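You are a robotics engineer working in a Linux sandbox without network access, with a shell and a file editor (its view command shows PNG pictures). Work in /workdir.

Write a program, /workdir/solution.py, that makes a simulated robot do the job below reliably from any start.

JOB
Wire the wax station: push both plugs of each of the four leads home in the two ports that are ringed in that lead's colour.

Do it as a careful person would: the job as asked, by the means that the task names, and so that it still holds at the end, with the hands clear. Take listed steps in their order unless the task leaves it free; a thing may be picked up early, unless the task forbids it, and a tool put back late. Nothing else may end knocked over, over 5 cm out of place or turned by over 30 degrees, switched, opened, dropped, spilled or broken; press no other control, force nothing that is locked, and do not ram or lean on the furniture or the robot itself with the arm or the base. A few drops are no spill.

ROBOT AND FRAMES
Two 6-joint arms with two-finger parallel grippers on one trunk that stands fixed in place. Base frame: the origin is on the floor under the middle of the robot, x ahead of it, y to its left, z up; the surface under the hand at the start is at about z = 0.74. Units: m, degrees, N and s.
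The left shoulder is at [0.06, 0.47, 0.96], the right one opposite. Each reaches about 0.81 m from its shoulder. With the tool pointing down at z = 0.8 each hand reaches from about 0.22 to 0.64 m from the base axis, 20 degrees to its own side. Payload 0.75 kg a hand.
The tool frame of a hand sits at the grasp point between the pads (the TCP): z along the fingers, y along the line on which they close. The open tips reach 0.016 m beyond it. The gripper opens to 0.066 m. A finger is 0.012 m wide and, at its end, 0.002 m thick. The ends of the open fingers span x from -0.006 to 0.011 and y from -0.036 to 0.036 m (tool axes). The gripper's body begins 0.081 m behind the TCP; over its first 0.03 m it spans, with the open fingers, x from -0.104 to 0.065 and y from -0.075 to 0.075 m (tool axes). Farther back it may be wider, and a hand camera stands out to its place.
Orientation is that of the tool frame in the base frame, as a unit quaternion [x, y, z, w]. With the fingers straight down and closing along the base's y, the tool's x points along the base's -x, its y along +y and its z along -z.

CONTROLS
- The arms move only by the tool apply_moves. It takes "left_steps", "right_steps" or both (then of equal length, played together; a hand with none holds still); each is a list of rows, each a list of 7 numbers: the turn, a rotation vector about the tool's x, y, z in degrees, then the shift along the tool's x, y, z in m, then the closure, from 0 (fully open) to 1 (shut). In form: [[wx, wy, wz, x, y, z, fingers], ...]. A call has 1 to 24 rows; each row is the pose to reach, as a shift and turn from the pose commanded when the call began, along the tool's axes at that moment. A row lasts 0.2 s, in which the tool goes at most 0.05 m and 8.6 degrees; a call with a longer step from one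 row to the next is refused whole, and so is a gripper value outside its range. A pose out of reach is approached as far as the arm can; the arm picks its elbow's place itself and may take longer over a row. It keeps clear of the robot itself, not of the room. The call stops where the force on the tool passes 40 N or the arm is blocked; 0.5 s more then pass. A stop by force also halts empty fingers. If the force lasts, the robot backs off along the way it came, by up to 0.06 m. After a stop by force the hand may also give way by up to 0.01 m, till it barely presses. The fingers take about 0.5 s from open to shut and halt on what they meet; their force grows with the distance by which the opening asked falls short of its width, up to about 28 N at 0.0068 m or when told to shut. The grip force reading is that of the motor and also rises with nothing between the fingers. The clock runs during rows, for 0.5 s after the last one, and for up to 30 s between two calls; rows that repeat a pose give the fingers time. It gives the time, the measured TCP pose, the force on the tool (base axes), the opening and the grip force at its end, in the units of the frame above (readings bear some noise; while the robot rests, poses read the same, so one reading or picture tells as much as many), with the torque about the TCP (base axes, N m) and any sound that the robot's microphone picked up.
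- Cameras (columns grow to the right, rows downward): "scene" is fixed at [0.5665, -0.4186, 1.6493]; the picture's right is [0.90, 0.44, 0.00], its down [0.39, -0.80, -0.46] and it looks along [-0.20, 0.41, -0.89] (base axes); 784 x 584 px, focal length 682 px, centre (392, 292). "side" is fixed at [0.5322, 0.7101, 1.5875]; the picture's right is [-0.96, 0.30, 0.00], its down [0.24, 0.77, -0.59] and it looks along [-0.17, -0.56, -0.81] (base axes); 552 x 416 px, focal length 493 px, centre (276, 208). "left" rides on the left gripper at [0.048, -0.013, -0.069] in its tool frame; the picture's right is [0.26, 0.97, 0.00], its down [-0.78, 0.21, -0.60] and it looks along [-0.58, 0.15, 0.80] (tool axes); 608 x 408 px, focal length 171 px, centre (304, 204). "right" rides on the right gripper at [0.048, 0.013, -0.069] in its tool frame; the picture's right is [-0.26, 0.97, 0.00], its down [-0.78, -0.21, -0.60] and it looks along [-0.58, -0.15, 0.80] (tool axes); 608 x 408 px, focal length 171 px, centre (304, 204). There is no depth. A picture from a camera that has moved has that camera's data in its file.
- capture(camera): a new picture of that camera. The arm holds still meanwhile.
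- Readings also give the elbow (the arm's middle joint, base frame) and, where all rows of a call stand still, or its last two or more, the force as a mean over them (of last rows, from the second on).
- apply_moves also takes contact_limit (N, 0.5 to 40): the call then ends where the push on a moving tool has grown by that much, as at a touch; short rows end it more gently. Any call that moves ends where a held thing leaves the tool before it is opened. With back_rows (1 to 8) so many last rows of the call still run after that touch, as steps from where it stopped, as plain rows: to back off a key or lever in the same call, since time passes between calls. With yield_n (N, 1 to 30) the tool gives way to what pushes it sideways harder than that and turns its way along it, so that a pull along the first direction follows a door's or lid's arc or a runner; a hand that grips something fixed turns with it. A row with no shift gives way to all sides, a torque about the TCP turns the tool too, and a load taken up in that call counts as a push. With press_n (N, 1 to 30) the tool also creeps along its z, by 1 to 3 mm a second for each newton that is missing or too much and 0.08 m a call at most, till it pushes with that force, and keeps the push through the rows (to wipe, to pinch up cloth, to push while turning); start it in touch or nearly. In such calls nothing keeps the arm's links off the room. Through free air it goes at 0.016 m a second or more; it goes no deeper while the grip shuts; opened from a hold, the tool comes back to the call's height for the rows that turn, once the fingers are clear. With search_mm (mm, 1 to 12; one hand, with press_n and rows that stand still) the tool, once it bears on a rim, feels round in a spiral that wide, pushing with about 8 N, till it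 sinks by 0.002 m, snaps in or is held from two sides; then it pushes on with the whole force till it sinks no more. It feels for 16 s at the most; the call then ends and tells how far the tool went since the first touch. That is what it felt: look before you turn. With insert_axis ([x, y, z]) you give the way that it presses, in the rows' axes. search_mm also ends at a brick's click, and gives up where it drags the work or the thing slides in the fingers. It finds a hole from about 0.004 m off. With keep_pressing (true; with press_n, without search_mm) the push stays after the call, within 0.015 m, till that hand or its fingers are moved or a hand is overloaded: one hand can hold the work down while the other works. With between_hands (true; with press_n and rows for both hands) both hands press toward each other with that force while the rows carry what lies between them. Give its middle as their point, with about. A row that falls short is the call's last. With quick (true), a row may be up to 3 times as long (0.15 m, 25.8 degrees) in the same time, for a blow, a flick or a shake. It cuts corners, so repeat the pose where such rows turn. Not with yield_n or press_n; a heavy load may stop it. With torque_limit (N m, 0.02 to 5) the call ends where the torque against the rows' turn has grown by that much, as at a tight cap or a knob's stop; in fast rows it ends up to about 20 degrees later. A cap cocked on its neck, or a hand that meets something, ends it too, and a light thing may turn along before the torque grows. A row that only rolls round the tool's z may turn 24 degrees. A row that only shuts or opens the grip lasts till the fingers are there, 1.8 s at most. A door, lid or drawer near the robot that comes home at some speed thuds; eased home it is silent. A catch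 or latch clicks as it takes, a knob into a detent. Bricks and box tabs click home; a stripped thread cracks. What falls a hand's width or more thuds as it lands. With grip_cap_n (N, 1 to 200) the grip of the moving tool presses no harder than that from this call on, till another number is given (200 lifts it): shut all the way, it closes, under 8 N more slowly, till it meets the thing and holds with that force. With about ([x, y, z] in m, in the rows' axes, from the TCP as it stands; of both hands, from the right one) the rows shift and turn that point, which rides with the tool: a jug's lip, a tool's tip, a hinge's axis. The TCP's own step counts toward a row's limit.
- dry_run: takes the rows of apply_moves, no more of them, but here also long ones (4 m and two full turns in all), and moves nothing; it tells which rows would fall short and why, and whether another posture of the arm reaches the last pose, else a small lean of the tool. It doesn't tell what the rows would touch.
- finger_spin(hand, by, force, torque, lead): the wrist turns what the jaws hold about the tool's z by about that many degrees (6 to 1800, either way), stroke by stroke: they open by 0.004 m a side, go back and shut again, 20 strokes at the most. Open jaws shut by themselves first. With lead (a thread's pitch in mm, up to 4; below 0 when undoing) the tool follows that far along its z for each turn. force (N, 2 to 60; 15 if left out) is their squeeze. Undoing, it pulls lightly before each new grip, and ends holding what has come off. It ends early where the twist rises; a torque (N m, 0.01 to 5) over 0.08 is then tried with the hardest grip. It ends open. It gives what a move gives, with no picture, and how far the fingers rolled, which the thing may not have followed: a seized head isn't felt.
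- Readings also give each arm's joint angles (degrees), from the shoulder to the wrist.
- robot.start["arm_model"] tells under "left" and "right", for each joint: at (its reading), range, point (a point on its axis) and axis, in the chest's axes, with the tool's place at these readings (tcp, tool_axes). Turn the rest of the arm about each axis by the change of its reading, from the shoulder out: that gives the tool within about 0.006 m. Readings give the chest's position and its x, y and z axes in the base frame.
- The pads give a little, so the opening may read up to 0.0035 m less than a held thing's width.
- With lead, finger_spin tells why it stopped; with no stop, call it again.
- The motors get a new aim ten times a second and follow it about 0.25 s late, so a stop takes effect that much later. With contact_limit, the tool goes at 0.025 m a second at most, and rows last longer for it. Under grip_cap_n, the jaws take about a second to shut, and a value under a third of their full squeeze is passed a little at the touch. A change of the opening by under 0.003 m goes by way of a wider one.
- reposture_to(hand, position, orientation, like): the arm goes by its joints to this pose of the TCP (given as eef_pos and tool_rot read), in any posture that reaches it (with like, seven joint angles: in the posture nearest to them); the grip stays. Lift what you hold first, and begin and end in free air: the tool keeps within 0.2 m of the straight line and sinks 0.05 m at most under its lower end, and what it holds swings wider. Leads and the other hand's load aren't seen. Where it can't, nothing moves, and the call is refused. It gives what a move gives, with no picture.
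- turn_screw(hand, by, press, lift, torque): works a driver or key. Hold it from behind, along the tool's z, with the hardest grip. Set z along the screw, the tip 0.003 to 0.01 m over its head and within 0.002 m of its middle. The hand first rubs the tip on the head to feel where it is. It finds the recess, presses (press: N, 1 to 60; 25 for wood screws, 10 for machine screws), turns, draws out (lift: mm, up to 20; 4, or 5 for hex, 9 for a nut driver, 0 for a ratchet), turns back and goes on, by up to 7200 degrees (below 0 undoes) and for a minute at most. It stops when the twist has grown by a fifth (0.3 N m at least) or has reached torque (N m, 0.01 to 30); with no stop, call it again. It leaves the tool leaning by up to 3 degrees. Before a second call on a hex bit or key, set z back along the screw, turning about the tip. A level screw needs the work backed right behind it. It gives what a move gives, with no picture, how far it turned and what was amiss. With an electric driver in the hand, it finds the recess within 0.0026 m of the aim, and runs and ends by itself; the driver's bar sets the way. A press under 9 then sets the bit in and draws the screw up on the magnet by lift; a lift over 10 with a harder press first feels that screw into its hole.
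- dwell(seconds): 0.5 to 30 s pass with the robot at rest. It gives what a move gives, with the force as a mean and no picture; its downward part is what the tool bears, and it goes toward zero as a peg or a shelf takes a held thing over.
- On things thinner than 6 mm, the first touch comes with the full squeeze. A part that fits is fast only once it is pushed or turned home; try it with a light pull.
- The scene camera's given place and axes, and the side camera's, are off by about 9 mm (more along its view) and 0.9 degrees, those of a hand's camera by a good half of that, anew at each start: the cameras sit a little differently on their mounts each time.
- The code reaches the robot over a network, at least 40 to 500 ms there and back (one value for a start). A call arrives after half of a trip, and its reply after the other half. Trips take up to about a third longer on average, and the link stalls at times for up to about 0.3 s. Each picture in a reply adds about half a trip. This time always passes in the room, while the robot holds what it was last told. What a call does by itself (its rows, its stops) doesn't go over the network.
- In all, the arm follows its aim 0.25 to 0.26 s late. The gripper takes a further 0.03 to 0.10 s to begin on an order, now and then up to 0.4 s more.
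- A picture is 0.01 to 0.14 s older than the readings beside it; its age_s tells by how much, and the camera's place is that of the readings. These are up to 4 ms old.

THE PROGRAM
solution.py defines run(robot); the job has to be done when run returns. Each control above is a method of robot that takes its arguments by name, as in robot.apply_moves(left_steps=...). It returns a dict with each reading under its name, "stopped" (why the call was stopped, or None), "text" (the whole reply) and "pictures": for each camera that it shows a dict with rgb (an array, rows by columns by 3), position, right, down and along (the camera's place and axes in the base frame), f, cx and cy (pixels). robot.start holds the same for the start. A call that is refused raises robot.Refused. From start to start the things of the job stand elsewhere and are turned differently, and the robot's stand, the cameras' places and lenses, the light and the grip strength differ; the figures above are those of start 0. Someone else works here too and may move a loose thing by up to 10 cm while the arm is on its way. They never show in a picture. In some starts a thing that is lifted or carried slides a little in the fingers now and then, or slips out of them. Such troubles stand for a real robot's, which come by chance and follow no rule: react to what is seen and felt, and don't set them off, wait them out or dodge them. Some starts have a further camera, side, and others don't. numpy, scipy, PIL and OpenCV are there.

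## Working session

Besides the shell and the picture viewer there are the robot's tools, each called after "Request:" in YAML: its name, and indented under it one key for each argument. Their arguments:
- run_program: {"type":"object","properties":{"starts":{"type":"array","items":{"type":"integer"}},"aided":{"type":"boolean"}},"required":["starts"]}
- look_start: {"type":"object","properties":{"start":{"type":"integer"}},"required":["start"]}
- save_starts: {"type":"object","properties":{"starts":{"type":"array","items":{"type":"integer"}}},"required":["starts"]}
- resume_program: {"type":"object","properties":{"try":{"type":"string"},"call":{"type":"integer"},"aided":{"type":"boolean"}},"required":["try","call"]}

Start 0 reads:
t: 0.0
left_eef_pos: [0.3413, 0.2423, 1.0924]
left_tool_rot: [0.001, 1.0, 0.006, -0.008]
left_force: [0.1, -0.5, -0.5]
left_torque: [-0.03, -0.02, 0.04]
left_finger_gap: 0.0662
left_gripper_force: 0.1
left_joint angles: [39.0, 1.6, 0.0, 81.9, 0.0, 97.7, 38.9]
left_elbow: [0.1166, 0.4292, 1.2605]
right_eef_pos: [0.2798, -0.0712, 1.0447]
right_tool_rot: [-0.002, 1.0, -0.01, -0.005]
right_force: [-0.9, 0.2, -0.1]
right_torque: [0.02, 0.01, -0.02]
right_finger_gap: 0.066
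right_gripper_force: 0.1
right_joint angles: [61.1, 20.6, 0.0, 64.7, 0.0, 96.1, 60.9]
right_elbow: [0.1382, -0.3283, 1.22]
chest position: [-0.0002, 0.0001, 0.9602]
chest axes: [[1.0, 0.0, 0.0], [0.0, 1.0, 0.0], [0.0, 0.0, 1.0]]
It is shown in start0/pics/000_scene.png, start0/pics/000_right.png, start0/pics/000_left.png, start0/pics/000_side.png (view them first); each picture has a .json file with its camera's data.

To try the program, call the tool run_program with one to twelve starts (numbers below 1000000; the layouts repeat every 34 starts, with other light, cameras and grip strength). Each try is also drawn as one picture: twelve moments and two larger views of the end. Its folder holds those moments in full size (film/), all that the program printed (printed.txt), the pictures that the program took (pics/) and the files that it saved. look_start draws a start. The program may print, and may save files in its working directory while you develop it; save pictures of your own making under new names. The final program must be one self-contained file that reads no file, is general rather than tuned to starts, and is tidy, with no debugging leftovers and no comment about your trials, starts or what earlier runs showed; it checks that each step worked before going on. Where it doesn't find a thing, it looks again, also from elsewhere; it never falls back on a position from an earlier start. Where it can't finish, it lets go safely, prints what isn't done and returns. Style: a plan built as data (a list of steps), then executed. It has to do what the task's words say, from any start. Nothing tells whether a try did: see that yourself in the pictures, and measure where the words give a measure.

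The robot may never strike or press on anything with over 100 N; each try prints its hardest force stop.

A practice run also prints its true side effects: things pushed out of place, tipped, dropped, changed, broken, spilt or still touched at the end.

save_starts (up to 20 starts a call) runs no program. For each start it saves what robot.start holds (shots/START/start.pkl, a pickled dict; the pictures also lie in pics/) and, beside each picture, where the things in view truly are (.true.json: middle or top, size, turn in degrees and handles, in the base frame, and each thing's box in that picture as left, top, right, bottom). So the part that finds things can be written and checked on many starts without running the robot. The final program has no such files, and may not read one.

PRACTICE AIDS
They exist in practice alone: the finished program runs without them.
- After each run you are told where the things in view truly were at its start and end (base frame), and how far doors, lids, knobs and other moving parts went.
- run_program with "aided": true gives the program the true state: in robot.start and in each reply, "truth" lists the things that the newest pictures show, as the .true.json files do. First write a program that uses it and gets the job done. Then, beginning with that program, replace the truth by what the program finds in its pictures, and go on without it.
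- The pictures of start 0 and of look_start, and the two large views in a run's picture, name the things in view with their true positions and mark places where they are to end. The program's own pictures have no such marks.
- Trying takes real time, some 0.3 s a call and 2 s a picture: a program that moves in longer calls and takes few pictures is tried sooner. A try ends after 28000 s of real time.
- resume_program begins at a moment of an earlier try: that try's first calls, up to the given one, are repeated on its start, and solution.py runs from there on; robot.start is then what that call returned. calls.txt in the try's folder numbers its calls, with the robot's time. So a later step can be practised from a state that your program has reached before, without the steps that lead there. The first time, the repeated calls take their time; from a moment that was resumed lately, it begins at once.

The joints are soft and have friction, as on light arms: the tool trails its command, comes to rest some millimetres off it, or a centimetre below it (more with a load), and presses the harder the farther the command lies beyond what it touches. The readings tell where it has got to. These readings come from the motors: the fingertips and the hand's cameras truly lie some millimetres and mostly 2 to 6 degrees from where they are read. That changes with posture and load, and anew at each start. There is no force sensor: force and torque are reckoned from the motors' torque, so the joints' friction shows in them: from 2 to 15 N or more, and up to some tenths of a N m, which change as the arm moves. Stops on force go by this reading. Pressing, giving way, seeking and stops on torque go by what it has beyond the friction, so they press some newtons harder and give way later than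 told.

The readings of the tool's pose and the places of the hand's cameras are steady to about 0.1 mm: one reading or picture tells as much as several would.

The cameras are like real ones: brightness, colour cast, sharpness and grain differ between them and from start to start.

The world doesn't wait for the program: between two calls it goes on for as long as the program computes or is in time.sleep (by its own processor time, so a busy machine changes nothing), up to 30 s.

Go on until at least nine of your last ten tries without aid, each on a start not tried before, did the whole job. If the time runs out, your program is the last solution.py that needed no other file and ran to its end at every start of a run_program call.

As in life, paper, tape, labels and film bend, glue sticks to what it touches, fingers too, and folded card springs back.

```bash
cd /workdir; ls -laR . | head -50; cat start0/pics/*.json; nproc; free -g; python3 -c "import cv2, scipy, numpy; print(cv2.__version__, scipy.__version__, numpy.__version__)"
```

```text
.:
total 16
drwxr-xr-x  4 agent agent 4096 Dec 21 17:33 .
drwxr-xr-x 22 root  root  4096 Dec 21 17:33 ..
drwxr-xr-x  2 agent agent 4096 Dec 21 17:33 pics
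drwxr-xr-x  3 agent agent 4096 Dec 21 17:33 start0

./pics:
total 8
drwxr-xr-x 2 agent agent 4096 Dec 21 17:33 .
drwxr-xr-x 4 agent agent 4096 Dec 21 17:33 ..

./start0:
total 12
drwxr-xr-x 3 agent agent 4096 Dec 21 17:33 .
drwxr-xr-x 4 agent agent 4096 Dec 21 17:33 ..
drwxr-xr-x 2 agent agent 4096 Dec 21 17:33 pics

./start0/pics:
total 1560
drwxr-xr-x 2 agent agent   4096 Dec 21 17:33 .
drwxr-xr-x 3 agent agent   4096 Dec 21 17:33 ..
-rw-r--r-- 1 agent agent    194 Jan  1  1970 000_left.json
-rw-r--r-- 1 agent agent 309774 Jan  1  1970 000_left.png
-rw-r--r-- 1 agent agent    199 Jan  1  1970 000_right.json
-rw-r--r-- 1 agent agent 319922 Jan  1  1970 000_right.png
-rw-r--r-- 1 agent agent    197 Jan  1  1970 000_scene.json
-rw-r--r-- 1 agent agent 595603 Jan  1  1970 000_scene.png
-rw-r--r-- 1 agent agent    198 Jan  1  1970 000_side.json
-rw-r--r-- 1 agent agent 338021 Jan  1  1970 000_side.png
{"position": [0.294, 0.229, 1.1624], "right": [-0.2562, 0.9665, 0.017], "down": [0.7847, 0.1977, 0.5875], "along": [0.5644, 0.164, -0.8091], "f": 171.2, "cx": 304.0, "cy": 204.0, "age_s": 0.032}{"position": [0.2334, -0.058, 1.1149], "right": [0.2509, 0.9678, -0.0223], "down": [0.783, -0.1892, 0.5927], "along": [0.5694, -0.1661, -0.8052], "f": 171.2, "cx": 304.0, "cy": 204.0, "age_s": 0.044}{"position": [0.5665, -0.4186, 1.6493], "right": [0.8973, 0.4415, 0.0], "down": [0.3926, -0.798, -0.4572], "along": [-0.2018, 0.4102, -0.8894], "f": 682.2, "cx": 392.0, "cy": 292.0, "age_s": 0.085}{"position": [0.5322, 0.7101, 1.5875], "right": [-0.9552, 0.2961, 0.0], "down": [0.2401, 0.7746, -0.5851], "along": [-0.1733, -0.5589, -0.8109], "f": 493.1, "cx": 276.0, "cy": 208.0, "age_s": 0.089}2
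               total        used        free      shared  buff/cache   available
Mem:               3           0           3           0           0           3
Swap:              0           0           0
4.12.0 1.16.1 2.3.5
```

View /workdir/start0/pics/000_scene.png

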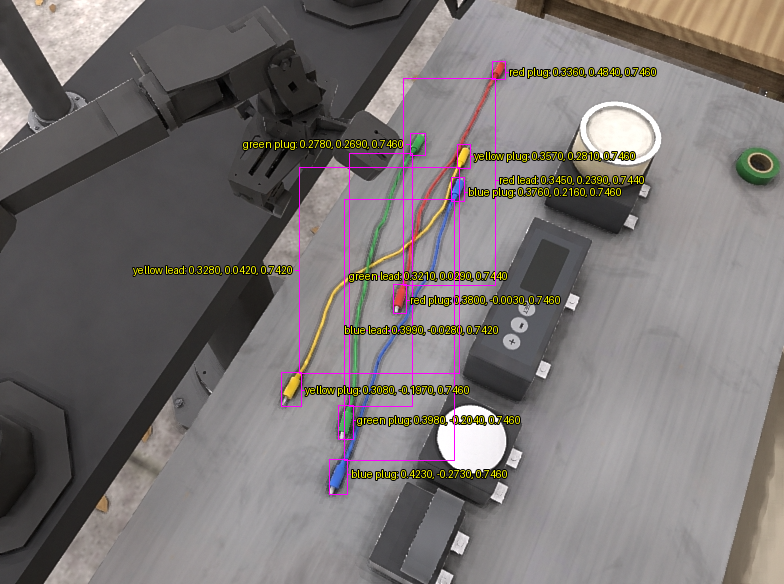

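View /workdir/start0/pics/000_right.png

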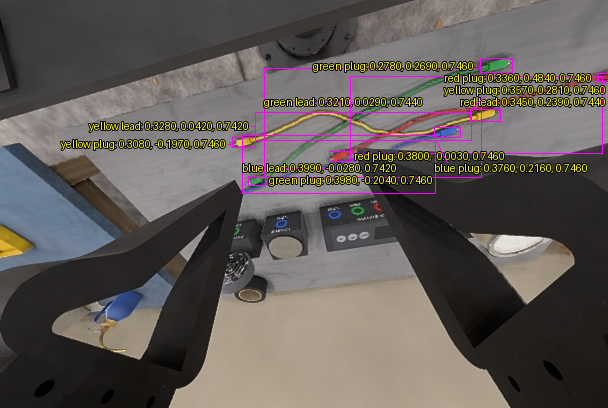

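View /workdir/start0/pics/000_left.png

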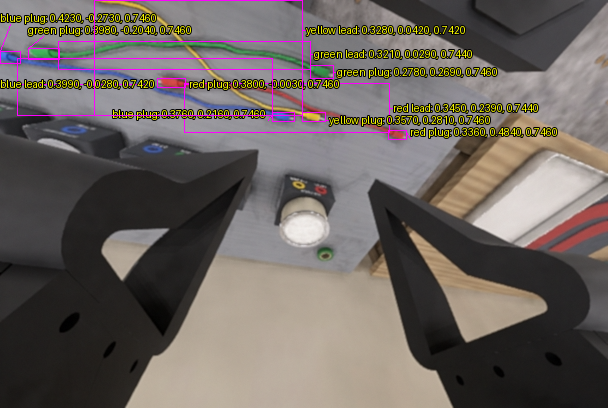

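View /workdir/start0/pics/000_side.png

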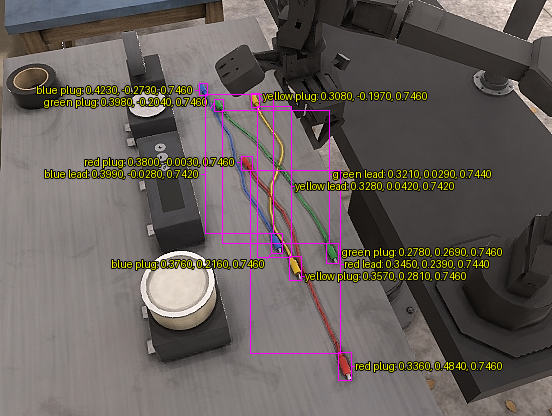

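Request:
save_starts:
  starts: [0,1,2,3,4,5,6,7,8,9,10,11,12,13,14,15,16,17,18,19]

```text
shots/0: start.pkl, pics/000_scene.true.json, pics/000_right.true.json, pics/000_left.true.json, pics/000_side.true.json
shots/1: start.pkl, pics/000_scene.true.json, pics/000_right.true.json, pics/000_left.true.json, pics/000_side.true.json
shots/2: start.pkl, pics/000_scene.true.json, pics/000_right.true.json, pics/000_left.true.json, pics/000_side.true.json
shots/3: start.pkl, pics/000_scene.true.json, pics/000_right.true.json, pics/000_left.true.json, pics/000_side.true.json
shots/4: start.pkl, pics/000_scene.true.json, pics/000_right.true.json, pics/000_left.true.json, pics/000_side.true.json
shots/5: start.pkl, pics/000_scene.true.json, pics/000_right.true.json, pics/000_left.true.json, pics/000_side.true.json
shots/6: start.pkl, pics/000_scene.true.json, pics/000_right.true.json, pics/000_left.true.json, pics/000_side.true.json
shots/7: start.pkl, pics/000_scene.true.json, pics/000_right.true.json, pics/000_left.true.json, pics/000_side.true.json
shots/8: start.pkl, pics/000_scene.true.json, pics/000_right.true.json, pics/000_left.true.json, pics/000_side.true.json
shots/9: start.pkl, pics/000_scene.true.json, pics/000_right.true.json, pics/000_left.true.json, pics/000_side.true.json
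shots/10: start.pkl, pics/000_scene.true.json, pics/000_right.true.json, pics/000_left.true.json, pics/000_side.true.json
shots/11: start.pkl, pics/000_scene.true.json, pics/000_right.true.json, pics/000_left.true.json, pics/000_side.true.json
shots/12: start.pkl, pics/000_scene.true.json, pics/000_right.true.json, pics/000_left.true.json, pics/000_side.true.json
shots/13: start.pkl, pics/000_scene.true.json, pics/000_right.true.json, pics/000_left.true.json, pics/000_side.true.json
shots/14: start.pkl, pics/000_scene.true.json, pics/000_right.true.json, pics/000_left.true.json, pics/000_side.true.json
shots/15: start.pkl, pics/000_scene.true.json, pics/000_right.true.json, pics/000_left.true.json, pics/000_side.true.json
shots/16: start.pkl, pics/000_scene.true.json, pics/000_right.true.json, pics/000_left.true.json, pics/000_side.true.json
shots/17: start.pkl, pics/000_scene.true.json, pics/000_right.true.json, pics/000_left.true.json, pics/000_side.true.json
shots/18: start.pkl, pics/000_scene.true.json, pics/000_right.true.json, pics/000_left.true.json, pics/000_side.true.json
shots/19: start.pkl, pics/000_scene.true.json, pics/000_right.true.json, pics/000_left.true.json, pics/000_side.true.json
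```

Request:
save_starts:
  starts: [20,21,22,23,24,25,26,27,28,29,30,31,32,33]

```text
shots/20: start.pkl, pics/000_scene.true.json, pics/000_right.true.json, pics/000_left.true.json, pics/000_side.true.json
shots/21: start.pkl, pics/000_scene.true.json, pics/000_right.true.json, pics/000_left.true.json, pics/000_side.true.json
shots/22: start.pkl, pics/000_scene.true.json, pics/000_right.true.json, pics/000_left.true.json, pics/000_side.true.json
shots/23: start.pkl, pics/000_scene.true.json, pics/000_right.true.json, pics/000_left.true.json, pics/000_side.true.json
shots/24: start.pkl, pics/000_scene.true.json, pics/000_right.true.json, pics/000_left.true.json, pics/000_side.true.json
shots/25: start.pkl, pics/000_scene.true.json, pics/000_right.true.json, pics/000_left.true.json, pics/000_side.true.json
shots/26: start.pkl, pics/000_scene.true.json, pics/000_right.true.json, pics/000_left.true.json, pics/000_side.true.json
shots/27: start.pkl, pics/000_scene.true.json, pics/000_right.true.json, pics/000_left.true.json, pics/000_side.true.json
shots/28: start.pkl, pics/000_scene.true.json, pics/000_right.true.json, pics/000_left.true.json, pics/000_side.true.json
shots/29: start.pkl, pics/000_scene.true.json, pics/000_right.true.json, pics/000_left.true.json, pics/000_side.true.json
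shots/30: start.pkl, pics/000_scene.true.json, pics/000_right.true.json, pics/000_left.true.json, pics/000_side.true.json
shots/31: start.pkl, pics/000_scene.true.json, pics/000_right.true.json, pics/000_left.true.json, pics/000_side.true.json
shots/32: start.pkl, pics/000_scene.true.json, pics/000_right.true.json, pics/000_left.true.json, pics/000_side.true.json
shots/33: start.pkl, pics/000_scene.true.json, pics/000_right.true.json, pics/000_left.true.json, pics/000_side.true.json
```

```bash
cd /workdir; ls -R shots/0; cat shots/0/pics/000_scene.true.json; echo; cat shots/0/pics/000_right.true.json; python3 -c "
import pickle,pprint
d=pickle.load(open('shots/0/start.pkl','rb'))
for k,v in d.items():
    if k=='pictures':
        for c,p in v.items(): print(c,{a:(b if a!='rgb' else b.shape) for a,b in p.items()})
    else: print(k); pprint.pprint(v,width=200)
"
```

```text
shots/0:
pics
start.pkl

shots/0/pics:
000_left.json
000_left.png
000_left.true.json
000_right.json
000_right.png
000_right.true.json
000_scene.json
000_scene.png
000_scene.true.json
000_side.json
000_side.png
000_side.true.json
{"time_s": 0.0, "things": [{"name": "green lead", "centre": [0.321, 0.029, 0.744], "corners": [[0.279, 0.248, 0.746], [0.393, -0.183, 0.746], [0.393, -0.183, 0.746], [0.279, 0.248, 0.746]], "top_z": 0.746, "box": [349, 153, 412, 406]}, {"name": "green plug", "centre": [0.278, 0.269, 0.746], "size": [0.013, 0.013, 0.048], "yaw": -179.0, "tilt": 90, "foot_top_z": [0.738, 0.755], "box": [410, 133, 425, 155]}, {"name": "green plug", "centre": [0.398, -0.204, 0.746], "size": [0.013, 0.013, 0.048], "yaw": 14.0, "tilt": 90, "foot_top_z": [0.738, 0.755], "box": [338, 405, 353, 439]}, {"name": "red lead", "centre": [0.345, 0.239, 0.744], "corners": [[0.336, 0.463, 0.746], [0.376, 0.018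, 0.746], [0.376, 0.018, 0.746], [0.336, 0.463, 0.746]], "top_z": 0.746, "box": [403, 78, 495, 285]}, {"name": "red plug", "centre": [0.336, 0.484, 0.746], "size": [0.013, 0.013, 0.048], "yaw": 180.0, "tilt": 90, "foot_top_z": [0.739, 0.754], "box": [492, 61, 505, 79]}, {"name": "red plug", "centre": [0.38, -0.003, 0.746], "size": [0.013, 0.013, 0.048], "yaw": 12.0, "tilt": 90, "foot_top_z": [0.739, 0.754], "box": [393, 284, 406, 313]}, {"name": "blue lead", "centre": [0.399, -0.028, 0.742], "corners": [[0.378, 0.195, 0.746], [0.421, -0.251, 0.746], [0.421, -0.251, 0.746], [0.378, 0.195, 0.746]], "top_z": 0.746, "box": [344, 199, 454, 460]}, {"name": "blue plug", "centre": [0.376, 0.216, 0.746], "size": [0.013, 0.013, 0.048], "yaw": -178.0, "tilt": 90, "foot_top_z": [0.74, 0.753], "box": [451, 177, 464, 201]}, {"name": "blue plug", "centre": [0.423, -0.273, 0.746], "size": [0.013, 0.013, 0.048], "yaw": 7.0, "tilt": 90, "foot_top_z": [0.74, 0.753], "box": [329, 459, 347, 494]}, {"name": "yellow lead", "centre": [0.328, 0.042, 0.742], "corners": [[0.307, -0.173, 0.746], [0.307, -0.173, 0.746], [0.359, 0.257, 0.746], [0.359, 0.257, 0.746]], "top_z": 0.746, "box": [299, 167, 459, 373]}, {"name": "yellow plug", "centre": [0.357, 0.281, 0.746], "size": [0.013, 0.013, 0.052], "yaw": 8.0, "tilt": 90, "foot_top_z": [0.74, 0.753], "box": [457, 144, 470, 168]}, {"name": "yellow plug", "centre": [0.308, -0.197, 0.746], "size": [0.013, 0.013, 0.052], "yaw": 155.0, "tilt": 90, "foot_top_z": [0.74, 0.753], "box": [281, 372, 301, 406]}]}
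{"time_s": 0.0, "things": [{"name": "green lead", "centre": [0.321, 0.029, 0.744], "corners": [[0.279, 0.248, 0.746], [0.393, -0.183, 0.746], [0.393, -0.183, 0.746], [0.279, 0.248, 0.746]], "top_z": 0.746, "box": [264, 68, 481, 177]}, {"name": "green plug", "centre": [0.278, 0.269, 0.746], "size": [0.013, 0.013, 0.048], "yaw": -179.0, "tilt": 90, "foot_top_z": [0.738, 0.755], "box": [480, 58, 512, 72]}, {"name": "green plug", "centre": [0.398, -0.204, 0.746], "size": [0.013, 0.013, 0.048], "yaw": 14.0, "tilt": 90, "foot_top_z": [0.738, 0.755], "box": [248, 176, 265, 185]}, {"name": "red lead", "centre": [0.345, 0.239, 0.744], "corners": [[0.336, 0.463, 0.746], [0.376, 0.018, 0.746], [0.376, 0.018, 0.746], [0.336, 0.463, 0.746]], "top_z": 0.746, "box": [350, 76, 602, 153]}, {"name": "red plug", "centre": [0.336, 0.484, 0.746], "size": [0.013, 0.013, 0.048], "yaw": 180.0, "tilt": 90, "foot_top_z": [0.739, 0.754], "box": [598, 73, 608, 81]}, {"name": "red plug", "centre": [0.38, -0.003, 0.746], "size": [0.013, 0.013, 0.048], "yaw": 12.0, "tilt": 90, "foot_top_z": [0.739, 0.754], "box": [329, 151, 350, 161]}, {"name": "blue lead", "centre": [0.399, -0.028, 0.742], "corners": [[0.378, 0.195, 0.746], [0.421, -0.251, 0.746], [0.421, -0.251, 0.746], [0.378, 0.195, 0.746]], "top_z": 0.746, "box": [242, 135, 435, 193]}, {"name": "blue plug", "centre": [0.376, 0.216, 0.746], "size": [0.013, 0.013, 0.048], "yaw": -178.0, "tilt": 90, "foot_top_z": [0.74, 0.753], "box": [434, 127, 460, 137]}, {"name": "blue plug", "centre": [0.423, -0.273, 0.746], "size": [0.013, 0.013, 0.048], "yaw": 7.0, "tilt": 90, "foot_top_z": [0.74, 0.753]}, {"name": "yellow lead", "centre": [0.328, 0.042, 0.742], "corners": [[0.307, -0.173, 0.746], [0.307, -0.173, 0.746], [0.359, 0.257, 0.746], [0.359, 0.257, 0.746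]], "top_z": 0.746, "box": [255, 112, 471, 140]}, {"name": "yellow plug", "centre": [0.357, 0.281, 0.746], "size": [0.013, 0.013, 0.052], "yaw": 8.0, "tilt": 90, "foot_top_z": [0.74, 0.753], "box": [470, 109, 500, 121]}, {"name": "yellow plug", "centre": [0.308, -0.197, 0.746], "size": [0.013, 0.013, 0.052], "yaw": 155.0, "tilt": 90, "foot_top_z": [0.74, 0.753], "box": [232, 137, 255, 147]}]}stopped
None
text
('t: 0.0\n'
 'left_eef_pos: [0.3413, 0.2423, 1.0924]\n'
 'left_tool_rot: [0.001, 1.0, 0.006, -0.008]\n'
 'left_force: [0.1, -0.5, -0.5]\n'
 'left_torque: [-0.03, -0.02, 0.04]\n'
 'left_finger_gap: 0.0662\n'
 'left_gripper_force: 0.1\n'
 'left_joint angles: [39.0, 1.6, 0.0, 81.9, 0.0, 97.7, 38.9]\n'
 'left_elbow: [0.1166, 0.4292, 1.2605]\n'
 'right_eef_pos: [0.2798, -0.0712, 1.0447]\n'
 'right_tool_rot: [-0.002, 1.0, -0.01, -0.005]\n'
 'right_force: [-0.9, 0.2, -0.1]\n'
 'right_torque: [0.02, 0.01, -0.02]\n'
 'right_finger_gap: 0.066\n'
 'right_gripper_force: 0.1\n'
 'right_joint angles: [61.1, 20.6, 0.0, 64.7, 0.0, 96.1, 60.9]\n'
 'right_elbow: [0.1382, -0.3283, 1.22]\n'
 'chest position: [-0.0002, 0.0001, 0.9602]\n'
 'chest axes: [[1.0, 0.0, 0.0], [0.0, 1.0, 0.0], [0.0, 0.0, 1.0]]')
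t
0.0
left_eef_pos
[0.3413, 0.2423, 1.0924]
left_tool_rot
[0.001, 1.0, 0.006, -0.008]
left_force
[0.1, -0.5, -0.5]
left_torque
[-0.03, -0.02, 0.04]
left_finger_gap
0.0662
left_gripper_force
0.1
left_joint angles
[39.0, 1.6, 0.0, 81.9, 0.0, 97.7, 38.9]
left_elbow
[0.1166, 0.4292, 1.2605]
right_eef_pos
[0.2798, -0.0712, 1.0447]
right_tool_rot
[-0.002, 1.0, -0.01, -0.005]
right_force
[-0.9, 0.2, -0.1]
right_torque
[0.02, 0.01, -0.02]
right_finger_gap
0.066
right_gripper_force
0.1
right_joint angles
[61.1, 20.6, 0.0, 64.7, 0.0, 96.1, 60.9]
right_elbow
[0.1382, -0.3283, 1.22]
chest position
[-0.0002, 0.0001, 0.9602]
chest axes
[[1.0, 0.0, 0.0], [0.0, 1.0, 0.0], [0.0, 0.0, 1.0]]
scene {'position': array([ 0.5665, -0.4186,  1.6493]), 'right': array([0.8973, 0.4415, 0.    ]), 'down': array([ 0.3926, -0.798 , -0.4572]), 'along': array([-0.2018,  0.4102, -0.8894]), 'f': 682.2, 'cx': 392.0, 'cy': 292.0, 'age_s': 0.085, 'rgb': (584, 784, 3)}
right {'position': array([ 0.2334, -0.058 ,  1.1149]), 'right': array([ 0.2509,  0.9678, -0.0223]), 'down': array([ 0.783 , -0.1892,  0.5927]), 'along': array([ 0.5694, -0.1661, -0.8052]), 'f': 171.2, 'cx': 304.0, 'cy': 204.0, 'age_s': 0.044, 'rgb': (408, 608, 3)}
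left {'position': array([0.294 , 0.229 , 1.1624]), 'right': array([-0.2562,  0.9665,  0.017 ]), 'down': array([0.7847, 0.1977, 0.5875]), 'along': array([ 0.5644,  0.164 , -0.8091]), 'f': 171.2, 'cx': 304.0, 'cy': 204.0, 'age_s': 0.032, 'rgb': (408, 608, 3)}
side {'position': array([0.5322, 0.7101, 1.5875]), 'right': array([-0.9552,  0.2961,  0.    ]), 'down': array([ 0.2401,  0.7746, -0.5851]), 'along': array([-0.1733, -0.5589, -0.8109]), 'f': 493.1, 'cx': 276.0, 'cy': 208.0, 'age_s': 0.089, 'rgb': (416, 552, 3)}
arm_model
{'left': {'at': [38.97, 1.61, 0.0, 81.89, 0.04, 97.68, 38.86],
          'axis': [[0.0, 0.0, -1.0], [0.6289, 0.7775, 0.0], [0.0, 0.0, 0.0], [0.6289, 0.7775, 0.0], [-0.7725, 0.6248, -0.1132], [0.6289, 0.7775, -0.0007], [0.0165, -0.0125, 0.9998]],
          'point': [[0.06, 0.47, -0.048], [0.06, 0.47, 0.0], [0.06, 0.47, 0.0], [0.1129, 0.4272, 0.2982], [0.2674, 0.3023, 0.3208], [0.3446, 0.2398, 0.3321], [0.3429, 0.2411, 0.2274]],
          'range': [[-175.0, 175.0], [-104.0, 70.0], [0.0, 0.0], [2.0, 178.0], [-175.0, 175.0], [-105.0, 126.0], [-175.0, 175.0]],
          'slides': [False, False, False, False, False, False, False],
          'tcp': [0.3414, 0.2423, 0.1324],
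          'tool_axes': [[-0.9999, 0.0011, 0.0157], [0.0013, 0.9999, 0.0125], [-0.0157, 0.0125, -0.9998]]},
 'right': {'at': [61.12, 20.6, 0.0, 64.72, 0.02, 96.06, 60.86],
           'axis': [[0.0, 0.0, 1.0], [-0.8756, 0.483, 0.0], [0.0, 0.0, 0.0], [-0.8756, 0.483, 0.0], [0.4814, 0.8727, 0.0816], [-0.8756, 0.483, 0.0004], [-0.012, -0.021, -0.9997]],
           'point': [[0.06, -0.47, -0.0481], [0.06, -0.47, 0.0], [0.06, -0.47, 0.0], [0.1379, -0.3288, 0.2599], [0.2342, -0.1542, 0.2762], [0.2823, -0.0669, 0.2843], [0.2811, -0.0691, 0.1796]],
           'range': [[-175.0, 175.0], [-104.0, 70.0], [0.0, 0.0], [2.0, 178.0], [-175.0, 175.0], [-105.0, 126.0], [-175.0, 175.0]],
           'slides': [False, False, False, False, False, False, False],
           'tcp': [0.28, -0.0711, 0.0846],
           'tool_axes': [[-0.9999, -0.0036, 0.0113], [-0.0039, 0.9998, -0.021], [-0.0112, -0.021, -0.9997]]}}
```

```bash
cd /workdir; mkdir -p dev; cat > dev/mont.py <<'E'
import pickle,sys,cv2,numpy as np
cam=sys.argv[1]; out=sys.argv[2]; sc=float(sys.argv[3]); nc=int(sys.argv[4])
ims=[]
for s in sys.argv[5:]:
    d=pickle.load(open(f'shots/{s}/start.pkl','rb'))
    im=d['pictures'][cam]['rgb'][:,:,::-1].copy()
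    im=cv2.resize(im,None,fx=sc,fy=sc,interpolation=cv2.INTER_AREA)
    cv2.putText(im,s,(5,20),0,0.7,(0,255,255),2)
    ims.append(im)
while len(ims)%nc: ims.append(ims[0]*0)
cv2.imwrite(out,np.vstack([np.hstack(ims[i:i+nc]) for i in range(0,len(ims),nc)]))
E
python3 dev/mont.py scene dev/m1.png 0.6 4 0 1 2 3 4 5 6 7 8 9 10 11;python3 dev/mont.py scene dev/m2.png 0.6 4 12 13 14 15 16 17 18 19 20 21 22 23; python3 dev/mont.py scene dev/m3.png 0.6 4 24 25 26 27 28 29 30 31 32 33
python3 -c "
import pickle,json,numpy as np
for s in range(34):
    d=pickle.load(open(f'shots/{s}/start.pkl','rb'))
    print(s,d['left_eef_pos'],d['right_eef_pos'],d['chest position'],list(d['pictures']),d['pictures']['scene']['position'],d['pictures']['scene']['f'],d['pictures']['left']['f'],d['pictures']['right']['f'],d['pictures']['left']['rgb'].shape, d['arm_model']['left']['point'][1])
"
```

```text
0 [0.3413, 0.2423, 1.0924] [0.2798, -0.0712, 1.0447] [-0.0002, 0.0001, 0.9602] ['scene', 'right', 'left', 'side'] [ 0.5665 -0.4186  1.6493] 682.2 171.2 171.2 (408, 608, 3) [0.06, 0.47, 0.0]
1 [0.3427, 0.2396, 1.042] [0.3386, -0.0975, 1.0401] [-0.0002, 0.0, 0.9599] ['scene', 'right', 'left', 'side'] [0.6139 0.7435 1.9483] 802.3 171.2 171.2 (408, 608, 3) [0.06, 0.47, 0.0]
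2 [0.3739, 0.1862, 1.0089] [0.3424, -0.0811, 0.9832] [-0.0, -0.0001, 0.9601] ['scene', 'right', 'left', 'side'] [0.1551 1.4874 1.8856] 802.3 171.2 171.2 (408, 608, 3) [0.06, 0.47, 0.0]
3 [0.3842, 0.1627, 0.9846] [0.3473, -0.233, 1.0872] [0.0001, -0.0001, 0.96] ['scene', 'right', 'left', 'side'] [ 0.4129 -0.7102  1.5155] 676.7 171.2 171.2 (408, 608, 3) [0.06, 0.47, 0.0]
4 [0.368, 0.2703, 1.0197] [0.2809, -0.0648, 1.0499] [-0.0001, 0.0, 0.9598] ['scene', 'right', 'left', 'side'] [0.1829 0.8777 1.3739] 620.1 171.2 171.2 (408, 608, 3) [0.06, 0.47, 0.0]
5 [0.3742, 0.2711, 1.0084] [0.3386, -0.098, 1.0362] [0.0, 0.0001, 0.9598] ['scene', 'right', 'left', 'side'] [-0.4934  0.675   1.7221] 802.3 171.2 171.2 (408, 608, 3) [0.06, 0.47, 0.0]
6 [0.2611, 0.1269, 1.0892] [0.3304, -0.1233, 1.0145] [-0.0001, 0.0001, 0.9599] ['scene', 'right', 'left', 'side'] [-0.2779  0.5971  1.3862] 777.9 171.2 171.2 (408, 608, 3) [0.06, 0.47, 0.0]
7 [0.3546, 0.2214, 1.0726] [0.3376, -0.0994, 0.9846] [-0.0002, -0.0, 0.96] ['scene', 'right', 'left', 'side'] [ 0.5407 -0.5437  1.5464] 662.7 171.2 171.2 (408, 608, 3) [0.06, 0.47, 0.0]
8 [0.373, 0.2879, 1.0136] [0.2865, -0.0269, 1.0616] [-0.0002, 0.0002, 0.96] ['scene', 'right', 'left', 'side'] [ 0.4152 -0.6109  1.4698] 622.7 171.2 171.2 (408, 608, 3) [0.06, 0.47, 0.0]
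9 [0.3128, 0.1665, 1.0496] [0.2799, -0.0702, 1.055] [0.0, -0.0, 0.96] ['scene', 'right', 'left', 'side'] [ 0.1918 -0.7638  1.3952] 628.8 171.2 171.2 (408, 608, 3) [0.06, 0.47, 0.0]
10 [0.3473, 0.2334, 1.0827] [0.2744, -0.0898, 1.0646] [-0.0, 0.0, 0.9599] ['scene', 'right', 'left', 'side'] [ 0.466  -0.5745  1.5315] 695.7 171.2 171.2 (408, 608, 3) [0.06, 0.47, 0.0]
11 [0.3358, 0.2497, 1.1085] [0.3314, -0.122, 0.9852] [0.0, -0.0, 0.9601] ['scene', 'right', 'left', 'side'] [ 0.4987 -0.9172  1.7161] 802.3 171.2 171.2 (408, 608, 3) [0.06, 0.47, 0.0]
12 [0.3437, 0.2389, 1.0146] [0.3319, -0.1178, 1.008] [0.0, -0.0001, 0.96] ['scene', 'right', 'left', 'side'] [ 0.447  -0.8224  1.8411] 802.3 171.2 171.2 (408, 608, 3) [0.06, 0.47, 0.0]
13 [0.2822, 0.061, 1.0459] [0.3601, -0.2118, 1.0304] [-0.0, 0.0, 0.96] ['scene', 'right', 'left', 'side'] [0.3751 0.5619 1.6548] 612.5 171.2 171.2 (408, 608, 3) [0.06, 0.47, 0.0]
14 [0.3335, 0.253, 1.0881] [0.3481, -0.0489, 0.9827] [-0.0, -0.0001, 0.9599] ['scene', 'right', 'left', 'side'] [0.3863 0.8233 1.4646] 667.0 171.2 171.2 (408, 608, 3) [0.06, 0.47, 0.0]
15 [0.3719, 0.1896, 0.9851] [0.3348, -0.1108, 1.0082] [-0.0003, -0.0, 0.9599] ['scene', 'right', 'left', 'side'] [ 0.4917 -1.4368  1.7896] 802.3 171.2 171.2 (408, 608, 3) [0.06, 0.47, 0.0]
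16 [0.3161, 0.1596, 1.0391] [0.3442, -0.0718, 1.0224] [0.0001, 0.0002, 0.96] ['scene', 'right', 'left', 'side'] [0.5176 0.7768 1.4702] 637.6 171.2 171.2 (408, 608, 3) [0.06, 0.47, 0.0]
17 [0.3736, 0.2478, 1.0657] [0.3455, -0.0674, 0.9832] [-0.0002, 0.0001, 0.9601] ['scene', 'right', 'left', 'side'] [ 0.4769 -0.463   1.6345] 610.0 171.2 171.2 (408, 608, 3) [0.06, 0.47, 0.0]
18 [0.3156, 0.1597, 1.0371] [0.347, -0.0588, 1.0034] [-0.0001, 0.0002, 0.9599] ['scene', 'right', 'left', 'side'] [0.0391 0.7402 1.3769] 630.2 171.2 171.2 (408, 608, 3) [0.06, 0.47, 0.0]
19 [0.2954, 0.1964, 1.0937] [0.3464, -0.0613, 1.0165] [-0.0001, -0.0, 0.9597] ['scene', 'right', 'left', 'side'] [0.5034 0.977  1.8032] 802.3 171.2 171.2 (408, 608, 3) [0.06, 0.47, 0.0]
20 [0.3472, 0.2334, 1.055] [0.2726, -0.0947, 1.0668] [0.0001, 0.0001, 0.9599] ['scene', 'right', 'left', 'side'] [ 0.2627 -0.7062  1.3683] 700.0 171.2 171.2 (408, 608, 3) [0.06, 0.47, 0.0]
21 [0.4333, 0.3082, 1.0362] [0.2831, -0.0576, 1.068] [0.0001, 0.0001, 0.96] ['scene', 'right', 'left', 'side'] [-0.0852 -0.5847  1.9285] 802.3 171.2 171.2 (408, 608, 3) [0.06, 0.47, 0.0]
22 [0.3204, 0.3375, 1.0127] [0.3493, -0.0332, 0.9818] [0.0002, 0.0001, 0.9601] ['scene', 'right', 'left', 'side'] [0.5986 0.6268 1.7015] 624.7 171.2 171.2 (408, 608, 3) [0.06, 0.47, 0.0]
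23 [0.4516, 0.3827, 1.0238] [0.2868, -0.0267, 1.0417] [-0.0001, -0.0001, 0.9601] ['scene', 'right', 'left', 'side'] [ 0.6109 -0.5547  1.9267] 802.3 171.2 171.2 (408, 608, 3) [0.06, 0.47, 0.0]
24 [0.306, 0.1774, 1.0845] [0.3436, -0.0773, 1.0226] [-0.0, 0.0, 0.96] ['scene', 'right', 'left', 'side'] [0.2094 0.8059 1.4802] 604.3 171.2 171.2 (408, 608, 3) [0.06, 0.47, 0.0]
25 [0.3035, 0.1829, 1.0727] [0.3332, -0.1156, 0.9849] [-0.0, 0.0, 0.9597] ['scene', 'right', 'left', 'side'] [0.5732 0.9201 1.9003] 802.3 171.2 171.2 (408, 608, 3) [0.06, 0.47, 0.0]
26 [0.393, 0.2313, 1.0333] [0.3384, -0.0999, 1.0333] [-0.0001, -0.0, 0.96] ['scene', 'right', 'left', 'side'] [-0.4212  0.6502  1.6907] 802.3 171.2 171.2 (408, 608, 3) [0.06, 0.47, 0.0]
27 [0.3177, 0.1549, 1.019] [0.3435, -0.0745, 0.9828] [0.0001, -0.0, 0.96] ['scene', 'right', 'left', 'side'] [0.2584 0.8585 1.0765] 699.2 171.2 171.2 (408, 608, 3) [0.06, 0.47, 0.0]
28 [0.2984, 0.1906, 1.0934] [0.2797, -0.0702, 1.0473] [-0.0, 0.0001, 0.96] ['scene', 'right', 'left', 'side'] [ 0.2702 -0.6908  1.4216] 625.7 171.2 171.2 (408, 608, 3) [0.06, 0.47, 0.0]
29 [0.3597, 0.2136, 1.0595] [0.3317, -0.1198, 1.0216] [0.0002, 0.0, 0.9599] ['scene', 'right', 'left', 'side'] [ 0.4298 -0.5799  1.6011] 653.0 171.2 171.2 (408, 608, 3) [0.06, 0.47, 0.0]
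30 [0.3967, 0.2712, 1.0317] [0.3295, -0.126, 0.9842] [0.0001, 0.0, 0.9599] ['scene', 'right', 'left', 'side'] [0.0785 0.8758 1.3884] 774.4 171.2 171.2 (408, 608, 3) [0.06, 0.47, 0.0]
31 [0.33, 0.1269, 0.9842] [0.3722, -0.1894, 1.0141] [0.0, -0.0, 0.9599] ['scene', 'right', 'left', 'side'] [-0.7677 -0.8451  1.9537] 802.3 171.2 171.2 (408, 608, 3) [0.06, 0.47, 0.0]
32 [0.3481, 0.2317, 1.0426] [0.3427, -0.0786, 0.984] [0.0001, -0.0, 0.96] ['scene', 'right', 'left', 'side'] [0.6014 0.4867 1.7127] 709.4 171.2 171.2 (408, 608, 3) [0.06, 0.47, 0.0]
33 [0.3361, 0.1088, 1.0043] [0.3041, -0.1808, 1.1152] [0.0002, 0.0001, 0.9599] ['scene', 'right', 'left', 'side'] [ 0.0112 -0.8435  1.4167] 610.1 171.2 171.2 (408, 608, 3) [0.06, 0.47, 0.0]
```

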